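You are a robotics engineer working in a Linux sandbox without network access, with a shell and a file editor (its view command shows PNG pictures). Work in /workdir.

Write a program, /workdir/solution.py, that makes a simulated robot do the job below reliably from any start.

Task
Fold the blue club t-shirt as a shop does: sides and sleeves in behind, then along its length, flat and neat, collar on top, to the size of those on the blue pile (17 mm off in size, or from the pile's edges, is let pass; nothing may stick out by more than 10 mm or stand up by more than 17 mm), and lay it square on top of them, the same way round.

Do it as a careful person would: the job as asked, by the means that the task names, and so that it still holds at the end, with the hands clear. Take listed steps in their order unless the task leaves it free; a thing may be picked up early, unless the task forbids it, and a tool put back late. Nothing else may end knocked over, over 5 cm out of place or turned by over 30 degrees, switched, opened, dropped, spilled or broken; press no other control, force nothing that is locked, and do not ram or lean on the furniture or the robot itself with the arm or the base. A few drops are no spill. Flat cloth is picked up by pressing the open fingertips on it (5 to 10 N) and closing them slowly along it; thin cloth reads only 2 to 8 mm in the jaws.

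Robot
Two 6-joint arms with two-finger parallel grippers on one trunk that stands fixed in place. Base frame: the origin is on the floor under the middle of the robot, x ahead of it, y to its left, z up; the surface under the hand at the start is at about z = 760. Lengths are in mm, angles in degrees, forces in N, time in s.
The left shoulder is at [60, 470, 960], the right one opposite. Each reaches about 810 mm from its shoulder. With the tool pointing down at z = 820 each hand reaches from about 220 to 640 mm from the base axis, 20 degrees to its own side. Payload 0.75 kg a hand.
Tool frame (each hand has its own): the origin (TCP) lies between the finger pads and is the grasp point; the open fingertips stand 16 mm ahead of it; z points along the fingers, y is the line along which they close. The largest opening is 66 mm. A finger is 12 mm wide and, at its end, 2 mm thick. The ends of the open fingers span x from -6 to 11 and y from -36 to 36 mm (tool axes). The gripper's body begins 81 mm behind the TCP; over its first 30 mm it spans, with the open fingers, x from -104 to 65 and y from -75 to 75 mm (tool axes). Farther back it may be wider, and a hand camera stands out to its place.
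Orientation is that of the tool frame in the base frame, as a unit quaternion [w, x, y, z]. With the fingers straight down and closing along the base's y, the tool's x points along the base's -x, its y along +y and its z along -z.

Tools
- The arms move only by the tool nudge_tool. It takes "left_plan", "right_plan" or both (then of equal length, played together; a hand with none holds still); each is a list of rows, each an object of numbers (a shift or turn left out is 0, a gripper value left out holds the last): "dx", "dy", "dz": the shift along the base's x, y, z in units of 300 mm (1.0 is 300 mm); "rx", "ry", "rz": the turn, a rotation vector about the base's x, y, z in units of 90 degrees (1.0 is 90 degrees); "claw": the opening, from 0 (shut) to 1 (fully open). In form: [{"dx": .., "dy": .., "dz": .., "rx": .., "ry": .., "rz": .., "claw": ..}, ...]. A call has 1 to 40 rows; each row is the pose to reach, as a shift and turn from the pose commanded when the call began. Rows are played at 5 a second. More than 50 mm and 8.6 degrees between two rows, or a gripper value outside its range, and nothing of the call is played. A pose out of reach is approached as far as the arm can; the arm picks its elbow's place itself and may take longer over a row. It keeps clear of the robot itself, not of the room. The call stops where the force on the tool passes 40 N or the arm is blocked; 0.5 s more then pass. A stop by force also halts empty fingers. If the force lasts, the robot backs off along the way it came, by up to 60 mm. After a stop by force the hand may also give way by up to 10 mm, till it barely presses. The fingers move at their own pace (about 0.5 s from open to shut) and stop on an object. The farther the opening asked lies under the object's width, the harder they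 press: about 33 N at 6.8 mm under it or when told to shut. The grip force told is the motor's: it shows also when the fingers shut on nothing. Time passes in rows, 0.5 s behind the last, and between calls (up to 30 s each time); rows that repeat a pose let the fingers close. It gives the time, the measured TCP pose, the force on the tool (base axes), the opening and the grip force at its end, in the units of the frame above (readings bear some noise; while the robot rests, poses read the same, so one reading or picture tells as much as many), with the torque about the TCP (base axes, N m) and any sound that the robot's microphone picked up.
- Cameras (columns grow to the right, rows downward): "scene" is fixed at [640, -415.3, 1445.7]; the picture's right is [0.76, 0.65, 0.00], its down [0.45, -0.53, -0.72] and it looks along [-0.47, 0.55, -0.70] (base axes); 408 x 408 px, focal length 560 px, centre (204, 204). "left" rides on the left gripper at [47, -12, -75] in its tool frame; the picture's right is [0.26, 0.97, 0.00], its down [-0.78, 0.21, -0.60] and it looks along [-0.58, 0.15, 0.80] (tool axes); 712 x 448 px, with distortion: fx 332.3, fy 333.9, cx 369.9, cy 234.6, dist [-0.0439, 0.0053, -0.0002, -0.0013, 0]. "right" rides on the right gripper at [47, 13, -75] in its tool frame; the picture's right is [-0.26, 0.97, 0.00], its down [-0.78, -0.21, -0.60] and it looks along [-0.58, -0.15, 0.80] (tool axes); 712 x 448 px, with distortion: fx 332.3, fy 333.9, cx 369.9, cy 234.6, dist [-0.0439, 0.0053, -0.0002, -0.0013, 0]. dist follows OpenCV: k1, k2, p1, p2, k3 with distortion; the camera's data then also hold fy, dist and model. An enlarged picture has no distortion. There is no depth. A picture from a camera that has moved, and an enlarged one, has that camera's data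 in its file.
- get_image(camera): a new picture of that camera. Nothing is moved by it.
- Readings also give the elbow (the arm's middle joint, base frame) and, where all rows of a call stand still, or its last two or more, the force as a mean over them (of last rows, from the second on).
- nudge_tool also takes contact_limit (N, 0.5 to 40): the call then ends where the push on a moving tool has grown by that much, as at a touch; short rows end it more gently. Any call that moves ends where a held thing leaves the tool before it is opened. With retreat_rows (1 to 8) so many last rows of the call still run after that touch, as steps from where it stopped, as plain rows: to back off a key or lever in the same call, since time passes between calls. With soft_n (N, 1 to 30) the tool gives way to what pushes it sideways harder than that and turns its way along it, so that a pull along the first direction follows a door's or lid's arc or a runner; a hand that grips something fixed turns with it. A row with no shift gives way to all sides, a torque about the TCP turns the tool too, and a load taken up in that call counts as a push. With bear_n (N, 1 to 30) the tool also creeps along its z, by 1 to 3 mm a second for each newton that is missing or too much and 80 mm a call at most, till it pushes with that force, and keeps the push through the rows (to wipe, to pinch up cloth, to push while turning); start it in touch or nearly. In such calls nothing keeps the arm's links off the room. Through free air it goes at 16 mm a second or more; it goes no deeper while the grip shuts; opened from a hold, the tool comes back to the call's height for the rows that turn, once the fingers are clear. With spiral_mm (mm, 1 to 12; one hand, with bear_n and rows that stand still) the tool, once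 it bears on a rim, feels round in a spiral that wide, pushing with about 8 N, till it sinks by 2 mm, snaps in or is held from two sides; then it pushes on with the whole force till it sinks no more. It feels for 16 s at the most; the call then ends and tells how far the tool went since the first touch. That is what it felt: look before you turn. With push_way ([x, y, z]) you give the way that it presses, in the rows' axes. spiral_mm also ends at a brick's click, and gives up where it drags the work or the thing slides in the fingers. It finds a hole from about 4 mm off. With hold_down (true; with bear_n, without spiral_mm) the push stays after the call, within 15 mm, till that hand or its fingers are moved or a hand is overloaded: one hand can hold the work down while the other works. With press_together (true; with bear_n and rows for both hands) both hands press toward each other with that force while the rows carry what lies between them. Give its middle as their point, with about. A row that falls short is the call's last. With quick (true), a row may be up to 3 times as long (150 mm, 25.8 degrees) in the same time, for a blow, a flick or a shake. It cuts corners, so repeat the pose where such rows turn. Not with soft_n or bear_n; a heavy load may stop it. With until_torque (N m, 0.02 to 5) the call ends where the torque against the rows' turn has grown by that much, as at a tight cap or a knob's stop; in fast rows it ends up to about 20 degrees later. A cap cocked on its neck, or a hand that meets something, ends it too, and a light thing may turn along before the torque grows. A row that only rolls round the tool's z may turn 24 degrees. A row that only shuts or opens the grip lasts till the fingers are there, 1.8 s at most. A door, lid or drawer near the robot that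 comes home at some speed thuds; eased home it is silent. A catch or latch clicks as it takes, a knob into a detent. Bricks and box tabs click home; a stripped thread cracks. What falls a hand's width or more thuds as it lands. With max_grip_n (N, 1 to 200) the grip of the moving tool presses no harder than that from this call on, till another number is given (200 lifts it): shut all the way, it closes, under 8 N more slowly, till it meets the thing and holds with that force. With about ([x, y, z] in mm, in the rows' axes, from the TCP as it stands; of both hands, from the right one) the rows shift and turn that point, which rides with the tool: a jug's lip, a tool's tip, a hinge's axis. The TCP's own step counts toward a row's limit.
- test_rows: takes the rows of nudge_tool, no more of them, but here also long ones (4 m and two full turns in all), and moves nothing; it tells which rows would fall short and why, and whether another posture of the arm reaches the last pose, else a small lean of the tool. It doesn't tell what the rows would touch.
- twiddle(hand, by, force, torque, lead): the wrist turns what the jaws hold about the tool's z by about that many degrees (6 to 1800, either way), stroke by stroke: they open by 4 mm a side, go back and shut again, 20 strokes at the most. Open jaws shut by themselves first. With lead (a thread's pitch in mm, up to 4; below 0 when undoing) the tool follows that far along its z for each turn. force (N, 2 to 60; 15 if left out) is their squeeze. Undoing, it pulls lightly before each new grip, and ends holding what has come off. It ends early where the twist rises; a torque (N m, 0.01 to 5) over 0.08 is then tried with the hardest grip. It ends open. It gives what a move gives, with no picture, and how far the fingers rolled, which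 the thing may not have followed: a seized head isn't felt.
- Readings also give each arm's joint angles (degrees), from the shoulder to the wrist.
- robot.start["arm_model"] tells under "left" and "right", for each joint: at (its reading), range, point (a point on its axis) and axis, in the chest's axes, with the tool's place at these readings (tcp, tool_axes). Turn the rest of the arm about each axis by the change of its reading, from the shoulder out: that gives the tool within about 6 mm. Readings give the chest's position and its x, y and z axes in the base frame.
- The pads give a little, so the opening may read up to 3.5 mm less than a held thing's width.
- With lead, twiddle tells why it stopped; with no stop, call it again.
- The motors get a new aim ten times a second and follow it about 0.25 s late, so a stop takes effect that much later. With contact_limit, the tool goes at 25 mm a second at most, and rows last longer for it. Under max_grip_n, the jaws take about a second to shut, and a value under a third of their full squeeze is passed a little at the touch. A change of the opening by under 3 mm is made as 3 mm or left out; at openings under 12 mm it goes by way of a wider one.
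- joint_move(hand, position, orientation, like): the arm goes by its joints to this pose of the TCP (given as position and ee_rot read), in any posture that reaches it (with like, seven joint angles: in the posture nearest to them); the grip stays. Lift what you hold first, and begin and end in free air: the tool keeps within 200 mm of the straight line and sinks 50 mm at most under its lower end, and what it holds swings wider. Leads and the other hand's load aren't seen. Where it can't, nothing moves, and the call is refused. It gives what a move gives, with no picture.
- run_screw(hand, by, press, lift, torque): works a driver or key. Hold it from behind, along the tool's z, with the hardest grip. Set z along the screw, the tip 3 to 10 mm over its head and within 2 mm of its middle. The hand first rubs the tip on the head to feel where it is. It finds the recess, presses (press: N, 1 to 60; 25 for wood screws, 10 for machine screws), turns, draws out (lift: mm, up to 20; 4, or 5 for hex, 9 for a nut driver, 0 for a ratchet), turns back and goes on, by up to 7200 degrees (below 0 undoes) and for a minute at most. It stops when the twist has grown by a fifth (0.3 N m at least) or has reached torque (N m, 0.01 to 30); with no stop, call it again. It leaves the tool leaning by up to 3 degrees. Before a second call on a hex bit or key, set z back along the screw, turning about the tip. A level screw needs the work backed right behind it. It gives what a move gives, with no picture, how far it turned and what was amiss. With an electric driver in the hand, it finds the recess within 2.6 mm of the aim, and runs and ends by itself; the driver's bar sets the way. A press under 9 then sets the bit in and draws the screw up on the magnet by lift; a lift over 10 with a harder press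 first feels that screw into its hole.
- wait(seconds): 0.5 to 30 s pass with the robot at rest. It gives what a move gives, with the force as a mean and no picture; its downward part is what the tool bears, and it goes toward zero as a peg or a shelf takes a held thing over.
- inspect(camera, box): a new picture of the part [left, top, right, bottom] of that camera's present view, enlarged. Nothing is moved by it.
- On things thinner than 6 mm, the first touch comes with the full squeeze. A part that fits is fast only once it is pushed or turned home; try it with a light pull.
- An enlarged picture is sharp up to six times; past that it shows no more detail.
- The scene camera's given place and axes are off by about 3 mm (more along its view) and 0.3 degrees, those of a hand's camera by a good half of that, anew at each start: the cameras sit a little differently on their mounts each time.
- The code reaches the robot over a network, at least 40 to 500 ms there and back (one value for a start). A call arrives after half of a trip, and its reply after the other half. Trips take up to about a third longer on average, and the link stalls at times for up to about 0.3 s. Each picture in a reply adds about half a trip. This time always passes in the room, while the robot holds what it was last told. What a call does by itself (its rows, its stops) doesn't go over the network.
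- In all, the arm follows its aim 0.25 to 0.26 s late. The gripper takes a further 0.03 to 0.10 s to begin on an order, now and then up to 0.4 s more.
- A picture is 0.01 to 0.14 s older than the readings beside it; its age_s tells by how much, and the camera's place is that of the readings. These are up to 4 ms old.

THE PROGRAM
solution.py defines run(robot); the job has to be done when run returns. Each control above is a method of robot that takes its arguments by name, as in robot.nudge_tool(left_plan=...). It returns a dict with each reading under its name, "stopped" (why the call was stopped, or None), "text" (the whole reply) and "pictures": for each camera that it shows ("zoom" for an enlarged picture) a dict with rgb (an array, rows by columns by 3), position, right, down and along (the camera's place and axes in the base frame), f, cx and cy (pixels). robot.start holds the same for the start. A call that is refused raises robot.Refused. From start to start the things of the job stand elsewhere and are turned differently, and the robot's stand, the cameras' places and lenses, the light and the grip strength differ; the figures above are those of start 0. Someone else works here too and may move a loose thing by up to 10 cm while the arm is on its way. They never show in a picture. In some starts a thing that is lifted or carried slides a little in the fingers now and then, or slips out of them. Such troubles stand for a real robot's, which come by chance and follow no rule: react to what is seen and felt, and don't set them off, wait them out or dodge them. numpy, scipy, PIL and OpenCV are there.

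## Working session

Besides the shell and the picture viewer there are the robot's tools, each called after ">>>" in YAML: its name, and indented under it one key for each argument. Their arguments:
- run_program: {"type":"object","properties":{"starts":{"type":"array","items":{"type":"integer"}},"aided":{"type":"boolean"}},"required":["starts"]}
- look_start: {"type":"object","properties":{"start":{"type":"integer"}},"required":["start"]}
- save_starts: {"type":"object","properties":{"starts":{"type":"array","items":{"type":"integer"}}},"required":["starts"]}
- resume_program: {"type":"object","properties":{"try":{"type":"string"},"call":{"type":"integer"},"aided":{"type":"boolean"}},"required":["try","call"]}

Start 0 reads:
clock: 0.0
left_position: [333.2, 118.5, 1036.0]
left_ee_rot: [-0.006, 0.002, 1.0, 0.009]
left_ft_force: [0.1, -1.1, 0.1]
left_ft_torque: [0.03, -0.03, -0.02]
left_grip_width: 66.0
left_gripper_force: 0.0
left_joint angles: [52.2, 18.1, 0.0, 70.2, 0.0, 93.0, 51.9]
left_elbow: [151.9, 352.1, 1227.1]
right_position: [355.7, -219.3, 1058.7]
right_ee_rot: [-0.008, -0.002, 1.0, -0.007]
right_ft_force: [-0.1, 0.4, -0.2]
right_ft_torque: [0.0, 0.01, 0.05]
right_grip_width: 66.0
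right_gripper_force: 0.1
right_joint angles: [40.3, 6.3, 0.0, 82.4, 0.0, 92.6, 40.1]
right_elbow: [129.9, -409.9, 1252.1]
chest position: [0.1, -0.1, 960.0]
chest axes: [[1.0, 0.0, 0.0], [0.0, 1.0, 0.0], [0.0, 0.0, 1.0]]
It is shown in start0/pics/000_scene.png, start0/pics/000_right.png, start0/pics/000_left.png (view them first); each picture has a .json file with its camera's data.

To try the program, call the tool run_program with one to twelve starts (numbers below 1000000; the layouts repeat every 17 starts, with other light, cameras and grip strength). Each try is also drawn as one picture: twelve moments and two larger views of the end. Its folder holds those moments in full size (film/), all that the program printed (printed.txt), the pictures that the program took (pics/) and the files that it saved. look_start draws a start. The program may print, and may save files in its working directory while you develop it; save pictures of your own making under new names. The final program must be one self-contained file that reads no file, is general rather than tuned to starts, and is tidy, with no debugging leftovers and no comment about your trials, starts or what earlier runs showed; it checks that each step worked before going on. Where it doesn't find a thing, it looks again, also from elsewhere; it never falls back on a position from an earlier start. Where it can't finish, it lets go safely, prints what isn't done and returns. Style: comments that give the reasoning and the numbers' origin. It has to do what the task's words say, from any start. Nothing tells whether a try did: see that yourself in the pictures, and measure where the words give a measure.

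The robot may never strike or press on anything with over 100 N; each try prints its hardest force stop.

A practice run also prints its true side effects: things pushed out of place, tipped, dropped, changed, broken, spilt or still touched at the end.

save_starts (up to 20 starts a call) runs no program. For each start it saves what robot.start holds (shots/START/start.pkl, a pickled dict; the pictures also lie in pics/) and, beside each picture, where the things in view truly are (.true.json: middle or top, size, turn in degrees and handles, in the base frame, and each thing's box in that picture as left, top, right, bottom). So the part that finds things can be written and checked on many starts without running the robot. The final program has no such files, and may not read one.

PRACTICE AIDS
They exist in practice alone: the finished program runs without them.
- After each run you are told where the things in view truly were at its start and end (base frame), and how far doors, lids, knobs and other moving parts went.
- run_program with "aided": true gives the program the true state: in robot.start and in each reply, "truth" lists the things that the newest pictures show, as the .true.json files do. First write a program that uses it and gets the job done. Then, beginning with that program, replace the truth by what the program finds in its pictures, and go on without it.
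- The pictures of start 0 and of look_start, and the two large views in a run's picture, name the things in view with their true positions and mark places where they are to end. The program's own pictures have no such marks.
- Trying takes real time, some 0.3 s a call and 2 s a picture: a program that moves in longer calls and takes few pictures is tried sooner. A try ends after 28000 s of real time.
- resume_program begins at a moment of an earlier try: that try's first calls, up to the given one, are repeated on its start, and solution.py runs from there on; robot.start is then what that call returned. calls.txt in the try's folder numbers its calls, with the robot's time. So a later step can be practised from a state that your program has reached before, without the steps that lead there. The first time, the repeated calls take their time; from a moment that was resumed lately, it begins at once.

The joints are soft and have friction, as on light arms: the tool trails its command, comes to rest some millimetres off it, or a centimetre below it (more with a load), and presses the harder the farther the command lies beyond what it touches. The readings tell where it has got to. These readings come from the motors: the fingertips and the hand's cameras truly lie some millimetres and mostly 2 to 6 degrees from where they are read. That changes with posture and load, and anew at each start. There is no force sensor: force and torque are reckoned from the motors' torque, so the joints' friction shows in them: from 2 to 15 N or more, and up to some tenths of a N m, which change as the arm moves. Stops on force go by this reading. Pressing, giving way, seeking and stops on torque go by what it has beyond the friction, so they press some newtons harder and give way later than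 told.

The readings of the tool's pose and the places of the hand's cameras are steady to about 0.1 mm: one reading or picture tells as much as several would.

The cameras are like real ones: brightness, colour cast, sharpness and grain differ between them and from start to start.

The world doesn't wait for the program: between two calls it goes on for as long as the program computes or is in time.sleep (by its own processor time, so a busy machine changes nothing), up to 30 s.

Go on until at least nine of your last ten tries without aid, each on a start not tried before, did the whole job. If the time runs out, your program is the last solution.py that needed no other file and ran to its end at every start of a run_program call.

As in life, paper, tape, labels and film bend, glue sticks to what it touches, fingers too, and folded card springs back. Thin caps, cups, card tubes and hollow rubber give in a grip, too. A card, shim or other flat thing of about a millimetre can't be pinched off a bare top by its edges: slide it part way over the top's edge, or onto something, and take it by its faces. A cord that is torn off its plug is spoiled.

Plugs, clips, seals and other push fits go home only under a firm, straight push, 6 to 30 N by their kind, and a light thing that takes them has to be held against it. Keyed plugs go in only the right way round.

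```bash
cd /workdir; ls -laR . | head -50; cat start0/pics/*.json; nproc; free -g; python3 -c "import sys; print(sys.version)"; pip list 2>/dev/null
```

```text
.:
total 16
drwxr-xr-x  4 agent agent 4096 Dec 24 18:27 .
drwxr-xr-x 22 root  root  4096 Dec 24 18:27 ..
drwxr-xr-x  2 agent agent 4096 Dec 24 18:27 pics
drwxr-xr-x  3 agent agent 4096 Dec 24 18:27 start0

./pics:
total 8
drwxr-xr-x 2 agent agent 4096 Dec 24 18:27 .
drwxr-xr-x 4 agent agent 4096 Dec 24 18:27 ..

./start0:
total 12
drwxr-xr-x 3 agent agent 4096 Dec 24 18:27 .
drwxr-xr-x 4 agent agent 4096 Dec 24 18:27 ..
drwxr-xr-x 2 agent agent 4096 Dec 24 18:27 pics

./start0/pics:
total 1104
drwxr-xr-x 2 agent agent   4096 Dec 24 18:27 .
drwxr-xr-x 3 agent agent   4096 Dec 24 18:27 ..
-rw-r--r-- 1 agent agent    275 Jan  1  1970 000_left.json
-rw-r--r-- 1 agent agent 423054 Jan  1  1970 000_left.png
-rw-r--r-- 1 agent agent    278 Jan  1  1970 000_right.json
-rw-r--r-- 1 agent agent 422838 Jan  1  1970 000_right.png
-rw-r--r-- 1 agent agent    192 Jan  1  1970 000_scene.json
-rw-r--r-- 1 agent agent 255916 Jan  1  1970 000_scene.png
{"position": [286.6, 104.7, 1111.5], "right": [-0.2523, 0.9675, 0.0191], "down": [0.7839, 0.1928, 0.5902], "along": [0.5673, 0.1639, -0.807], "f": 332.3, "cx": 369.9, "cy": 234.6, "fy": 333.9, "dist": [-0.0439, 0.0053, -0.0002, -0.0013, 0], "model": "radial", "age_s": 0.097}{"position": [308.6, -205.9, 1135.6], "right": [0.2526, 0.9674, -0.0181], "down": [0.7856, -0.1941, 0.5875], "along": [0.5648, -0.1626, -0.809], "f": 332.3, "cx": 369.9, "cy": 234.6, "fy": 333.9, "dist": [-0.0439, 0.0053, -0.0002, -0.0013, 0], "model": "radial", "age_s": 0.094}{"position": [640.0, -415.3, 1445.7], "right": [0.7617, 0.648, 0.0], "down": [0.4509, -0.53, -0.7182], "along": [-0.4654, 0.547, -0.6958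], "f": 560.5, "cx": 204.0, "cy": 204.0, "age_s": 0.087}2
               total        used        free      shared  buff/cache   available
Mem:               3           0           3           0           0           3
Swap:              0           0           0
3.13.15 (main, Aug  5 2026, 12:25:43) [GCC 15.3.0]
```

View /workdir/start0/pics/000_scene.png

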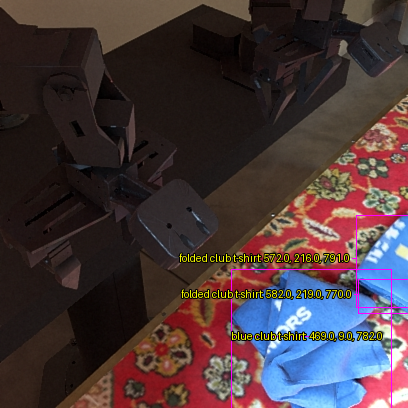

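View /workdir/start0/pics/000_left.png

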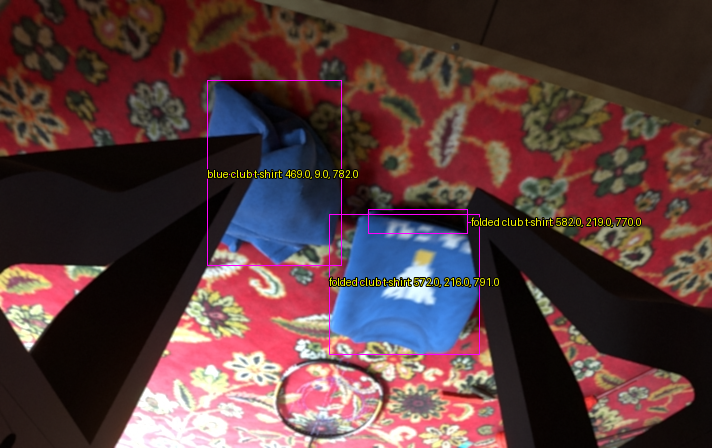

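View /workdir/start0/pics/000_right.png

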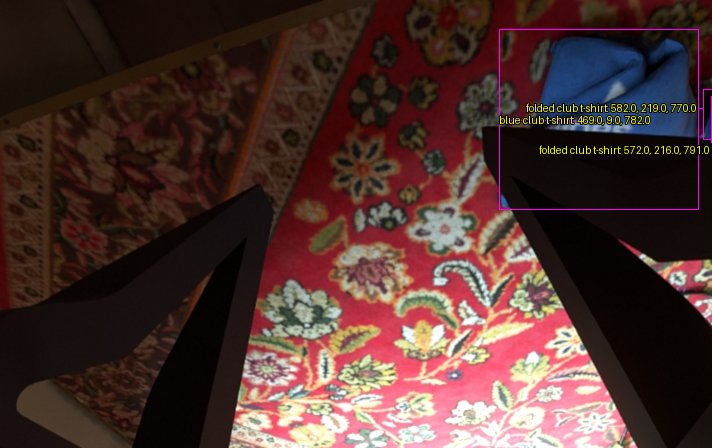

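>>> save_starts:
  starts: [0,1,2,3,4,5,6,7,8,9,10,11,12,13,14,15,16]

```text
shots/0: start.pkl, pics/000_scene.true.json, pics/000_right.true.json, pics/000_left.true.json
shots/1: start.pkl, pics/000_scene.true.json, pics/000_right.true.json, pics/000_left.true.json
shots/2: start.pkl, pics/000_scene.true.json, pics/000_right.true.json, pics/000_left.true.json
shots/3: start.pkl, pics/000_scene.true.json, pics/000_right.true.json, pics/000_left.true.json
shots/4: start.pkl, pics/000_scene.true.json, pics/000_right.true.json, pics/000_left.true.json
shots/5: start.pkl, pics/000_scene.true.json, pics/000_right.true.json, pics/000_left.true.json
shots/6: start.pkl, pics/000_scene.true.json, pics/000_right.true.json, pics/000_left.true.json
shots/7: start.pkl, pics/000_scene.true.json, pics/000_right.true.json, pics/000_left.true.json
shots/8: start.pkl, pics/000_scene.true.json, pics/000_right.true.json, pics/000_left.true.json
shots/9: start.pkl, pics/000_scene.true.json, pics/000_right.true.json, pics/000_left.true.json
shots/10: start.pkl, pics/000_scene.true.json, pics/000_right.true.json, pics/000_left.true.json
shots/11: start.pkl, pics/000_scene.true.json, pics/000_right.true.json, pics/000_left.true.json
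shots/12: start.pkl, pics/000_scene.true.json, pics/000_right.true.json, pics/000_left.true.json
shots/13: start.pkl, pics/000_scene.true.json, pics/000_right.true.json, pics/000_left.true.json
shots/14: start.pkl, pics/000_scene.true.json, pics/000_right.true.json, pics/000_left.true.json
shots/15: start.pkl, pics/000_scene.true.json, pics/000_right.true.json, pics/000_left.true.json
shots/16: start.pkl, pics/000_scene.true.json, pics/000_right.true.json, pics/000_left.true.json
```

>>> look_start:
  start: 1

```text
clock: 0.0
left_position: [313.6, 277.4, 1081.5]
left_ee_rot: [-0.008, 0.0, 1.0, 0.006]
left_ft_force: [0.8, -1.0, 0.6]
left_ft_torque: [0.04, 0.0, -0.01]
left_grip_width: 65.9
left_gripper_force: 0.0
left_joint angles: [37.2, -7.0, 0.0, 93.9, 0.0, 94.2, 37.1]
left_elbow: [78.1, 456.0, 1265.1]
right_position: [287.4, -5.0, 1037.8]
right_ee_rot: [-0.005, -0.004, 1.0, -0.01]
right_ft_force: [0.7, 1.8, 0.9]
right_ft_torque: [-0.05, 0.03, 0.01]
right_grip_width: 65.9
right_gripper_force: 0.0
right_joint angles: [63.9, 38.3, 0.0, 36.4, 0.1, 106.6, 63.4]
right_elbow: [162.0, -260.9, 1158.0]
chest position: [-0.0, 0.0, 960.0]
chest axes: [[1.0, 0.0, 0.0], [0.0, 1.0, 0.0], [0.0, 0.0, 1.0]]
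pictures: runs/002_start1/pics/000_scene.png, runs/002_start1/pics/000_right.png, runs/002_start1/pics/000_left.png
```

```bash
cd /workdir; ls -R shots/0 runs; cat shots/0/pics/*.true.json; python3 -c "
import pickle,pprint
d=pickle.load(open('shots/0/start.pkl','rb'))
for k,v in d.items():
    if k=='pictures':
        for c,p in v.items(): print(c,{a:(b.shape if hasattr(b,'shape') and b.ndim>1 else b) for a,b in p.items()})
    else: print(k, v)
"; python3 -c "
import numpy,scipy,cv2,PIL; print(numpy.__version__,scipy.__version__,cv2.__version__,PIL.__version__)"; python3 -c "import torch" ; python3 -c "import mujoco"; python3 -c "import matplotlib"; python3 -c "import skimage";  which gcc g++ cc
```

```text
runs:
002_start1

runs/002_start1:
pics

runs/002_start1/pics:
000_left.json
000_left.png
000_right.json
000_right.png
000_scene.json
000_scene.png

shots/0:
pics
start.pkl

shots/0/pics:
000_left.json
000_left.png
000_left.true.json
000_right.json
000_right.png
000_right.true.json
000_scene.json
000_scene.png
000_scene.true.json
{"time_s": 0.0, "things": [{"name": "blue club t-shirt", "centre": [469.0, 9.0, 782.0], "corners": [[367.0, -36.0, 771.0], [539.0, -99.0, 765.0], [576.0, 40.0, 775.0], [453.0, 103.0, 777.0]], "top_z": 825.0, "own_corners": [[516.0, 38.0, 763.0], [466.0, 3.0, 762.0], [429.0, 66.0, 761.0], [527.0, -99.0, 762.0]], "lies_open": 0.22, "neck": [428.0, -32.0, 762.0], "box": [207, 80, 341, 265]}, {"name": "folded club t-shirt", "centre": [572.0, 216.0, 791.0], "size": [189.0, 229.0, 21.0], "yaw": -89.0, "tilt": 0, "foot_top_z": [781.0, 802.0], "box": [329, 214, 479, 354]}, {"name": "folded club t-shirt", "centre": [582.0, 219.0, 770.0], "size": [189.0, 229.0, 21.0], "yaw": -92.0, "tilt": 0, "foot_top_z": [758.0, 782.0], "box": [368, 209, 467, 233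]}]}{"time_s": 0.0, "things": [{"name": "blue club t-shirt", "centre": [469.0, 9.0, 782.0], "corners": [[367.0, -36.0, 771.0], [539.0, -99.0, 765.0], [576.0, 40.0, 775.0], [453.0, 103.0, 777.0]], "top_z": 825.0, "own_corners": [[516.0, 38.0, 763.0], [466.0, 3.0, 762.0], [429.0, 66.0, 761.0], [527.0, -99.0, 762.0]], "lies_open": 0.22, "neck": [428.0, -32.0, 762.0], "box": [499, 29, 698, 209]}, {"name": "folded club t-shirt", "centre": [572.0, 216.0, 791.0], "size": [189.0, 229.0, 21.0], "yaw": -89.0, "tilt": 0, "foot_top_z": [781.0, 802.0], "box": [711, 96, 744, 140]}, {"name": "folded club t-shirt", "centre": [582.0, 219.0, 770.0], "size": [189.0, 229.0, 21.0], "yaw": -92.0, "tilt": 0, "foot_top_z": [758.0, 782.0], "box": [703, 89, 744, 139]}]}{"time_s": 0.0, "things": [{"name": "blue club t-shirt", "centre": [469.0, 9.0, 782.0], "corners": [[367.0, -36.0, 771.0], [539.0, -99.0, 765.0], [576.0, 40.0, 775.0], [453.0, 103.0, 777.0]], "top_z": 825.0, "own_corners": [[516.0, 38.0, 763.0], [466.0, 3.0, 762.0], [429.0, 66.0, 761.0], [527.0, -99.0, 762.0]], "lies_open": 0.22, "neck": [428.0, -32.0, 762.0], "box": [231, 269, 391, 408]}, {"name": "folded club t-shirt", "centre": [572.0, 216.0, 791.0], "size": [189.0, 229.0, 21.0], "yaw": -89.0, "tilt": 0, "foot_top_z": [781.0, 802.0], "box": [356, 215, 408, 307]}, {"name": "folded club t-shirt", "centre": [582.0, 219.0, 770.0], "size": [189.0, 229.0, 21.0], "yaw": -92.0, "tilt": 0, "foot_top_z": [758.0, 782.0], "box": [358, 279, 408, 313]}]}stopped None
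text clock: 0.0
left_position: [333.2, 118.5, 1036.0]
left_ee_rot: [-0.006, 0.002, 1.0, 0.009]
left_ft_force: [0.1, -1.1, 0.1]
left_ft_torque: [0.03, -0.03, -0.02]
left_grip_width: 66.0
left_gripper_force: 0.0
left_joint angles: [52.2, 18.1, 0.0, 70.2, 0.0, 93.0, 51.9]
left_elbow: [151.9, 352.1, 1227.1]
right_position: [355.7, -219.3, 1058.7]
right_ee_rot: [-0.008, -0.002, 1.0, -0.007]
right_ft_force: [-0.1, 0.4, -0.2]
right_ft_torque: [0.0, 0.01, 0.05]
right_grip_width: 66.0
right_gripper_force: 0.1
right_joint angles: [40.3, 6.3, 0.0, 82.4, 0.0, 92.6, 40.1]
right_elbow: [129.9, -409.9, 1252.1]
chest position: [0.1, -0.1, 960.0]
chest axes: [[1.0, 0.0, 0.0], [0.0, 1.0, 0.0], [0.0, 0.0, 1.0]]
clock 0.0
left_position [333.2, 118.5, 1036.0]
left_ee_rot [-0.006, 0.002, 1.0, 0.009]
left_ft_force [0.1, -1.1, 0.1]
left_ft_torque [0.03, -0.03, -0.02]
left_grip_width 66.0
left_gripper_force 0.0
left_joint angles [52.2, 18.1, 0.0, 70.2, 0.0, 93.0, 51.9]
left_elbow [151.9, 352.1, 1227.1]
right_position [355.7, -219.3, 1058.7]
right_ee_rot [-0.008, -0.002, 1.0, -0.007]
right_ft_force [-0.1, 0.4, -0.2]
right_ft_torque [0.0, 0.01, 0.05]
right_grip_width 66.0
right_gripper_force 0.1
right_joint angles [40.3, 6.3, 0.0, 82.4, 0.0, 92.6, 40.1]
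right_elbow [129.9, -409.9, 1252.1]
chest position [0.1, -0.1, 960.0]
chest axes [[1.0, 0.0, 0.0], [0.0, 1.0, 0.0], [0.0, 0.0, 1.0]]
scene {'position': array([ 640. , -415.3, 1445.7]), 'right': array([0.7617, 0.648 , 0.    ]), 'down': array([ 0.4509, -0.53  , -0.7182]), 'along': array([-0.4654,  0.547 , -0.6958]), 'f': 560.5, 'cx': 204.0, 'cy': 204.0, 'age_s': 0.087, 'rgb': (408, 408, 3)}
right {'position': array([ 308.6, -205.9, 1135.6]), 'right': array([ 0.2526,  0.9674, -0.0181]), 'down': array([ 0.7856, -0.1941,  0.5875]), 'along': array([ 0.5648, -0.1626, -0.809 ]), 'f': 332.3, 'cx': 369.9, 'cy': 234.6, 'fy': 333.9, 'dist': array([-0.0439,  0.0053, -0.0002, -0.0013,  0.    ]), 'model': 'radial', 'age_s': 0.094, 'rgb': (448, 712, 3)}
left {'position': array([ 286.6,  104.7, 1111.5]), 'right': array([-0.2523,  0.9675,  0.0191]), 'down': array([0.7839, 0.1928, 0.5902]), 'along': array([ 0.5673,  0.1639, -0.807 ]), 'f': 332.3, 'cx': 369.9, 'cy': 234.6, 'fy': 333.9, 'dist': array([-0.0439,  0.0053, -0.0002, -0.0013,  0.    ]), 'model': 'radial', 'age_s': 0.097, 'rgb': (448, 712, 3)}
arm_model {'left': {'at': [52.15, 18.06, 0.0, 70.23, 0.0, 92.95, 51.89], 'range': [[-175.0, 175.0], [-104.0, 70.0], [0.0, 0.0], [2.0, 178.0], [-175.0, 175.0], [-105.0, 126.0], [-175.0, 175.0]], 'point': [[60.0, 470.0, -48.0], [60.0, 470.0, 0.0], [60.0, 470.0, 0.0], [151.8, 351.9, 266.8], [274.5, 194.0, 272.7], [335.8, 115.1, 275.7], [334.4, 116.9, 171.0]], 'axis': [[0.0, 0.0, -1.0], [0.7897, 0.6136, 0.0], [0.0, 0.0, 0.0], [0.7897, 0.6136, 0.0], [-0.6133, 0.7893, -0.0299], [0.7897, 0.6136, 0.0], [0.0133, -0.017, 0.9998]], 'slides': [False, False, False, False, False, False, False], 'tcp': [333.2, 118.5, 76.0], 'tool_axes': [[-0.9999, 0.0037, 0.0125], [0.004, 0.9998, 0.017], [-0.0125, 0.017, -0.9998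]]}, 'right': {'at': [40.3, 6.28, 0.0, 82.41, -0.03, 92.58, 40.08], 'range': [[-175.0, 175.0], [-104.0, 70.0], [0.0, 0.0], [2.0, 178.0], [-175.0, 175.0], [-105.0, 126.0], [-175.0, 175.0]], 'point': [[60.0, -470.0, -48.1], [60.0, -470.0, 0.0], [60.0, -470.0, 0.0], [130.2, -410.5, 291.7], [282.7, -281.1, 296.2], [358.9, -216.5, 298.5], [357.2, -218.0, 193.8]], 'axis': [[0.0, 0.0, 1.0], [-0.6468, 0.7626, 0.0], [0.0, 0.0, 0.0], [-0.6468, 0.7626, 0.0], [0.7624, 0.6467, 0.0228], [-0.6468, 0.7626, -0.0006], [-0.0166, -0.0148, -0.9998]], 'slides': [False, False, False, False, False, False, False], 'tcp': [355.7, -219.4, 98.8], 'tool_axes': [[-0.9999, -0.0029, 0.0158], [-0.0032, 0.9999, -0.0148], [-0.0158, -0.0148, -0.9998]]}}
2.3.5 1.16.1 4.12.0 12.3.0Traceback (most recent call last):
  File "<string>", line 1, in <module>
    import torch
ModuleNotFoundError: No module named 'torch'
Traceback (most recent call last):
  File "<string>", line 1, in <module>
    import matplotlib
ModuleNotFoundError: No module named 'matplotlib'
Traceback (most recent call last):
  File "<string>", line 1, in <module>
    import skimage
ModuleNotFoundError: No module named 'skimage'
which: no gcc in (/usr/local/sbin:/usr/local/bin:/usr/sbin:/usr/bin:/sbin:/bin)
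which: no g++ in (/usr/local/sbin:/usr/local/bin:/usr/sbin:/usr/bin:/sbin:/bin)
which: no cc in (/usr/local/sbin:/usr/local/bin:/usr/sbin:/usr/bin:/sbin:/bin)
```

```bash
cd /workdir; mkdir -p v; python3 -c "
import cv2,numpy as np
for g,rng in enumerate([range(0,6),range(6,12),range(12,17)]):
    rows=[]
    for s in rng:
        ims=[cv2.imread(f'shots/{s}/pics/000_{c}.png') for c in ('scene','left','right')]
        ims=[cv2.resize(i,(int(i.shape[1]*320/i.shape[0]),320),interpolation=cv2.INTER_AREA) for i in ims]
        r=np.hstack(ims); cv2.putText(r,str(s),(5,25),0,1,(0,255,255),2); rows.append(r)
    cv2.imwrite(f'v/starts{g}.png',np.vstack(rows))
"
```

```text
(no output)
```

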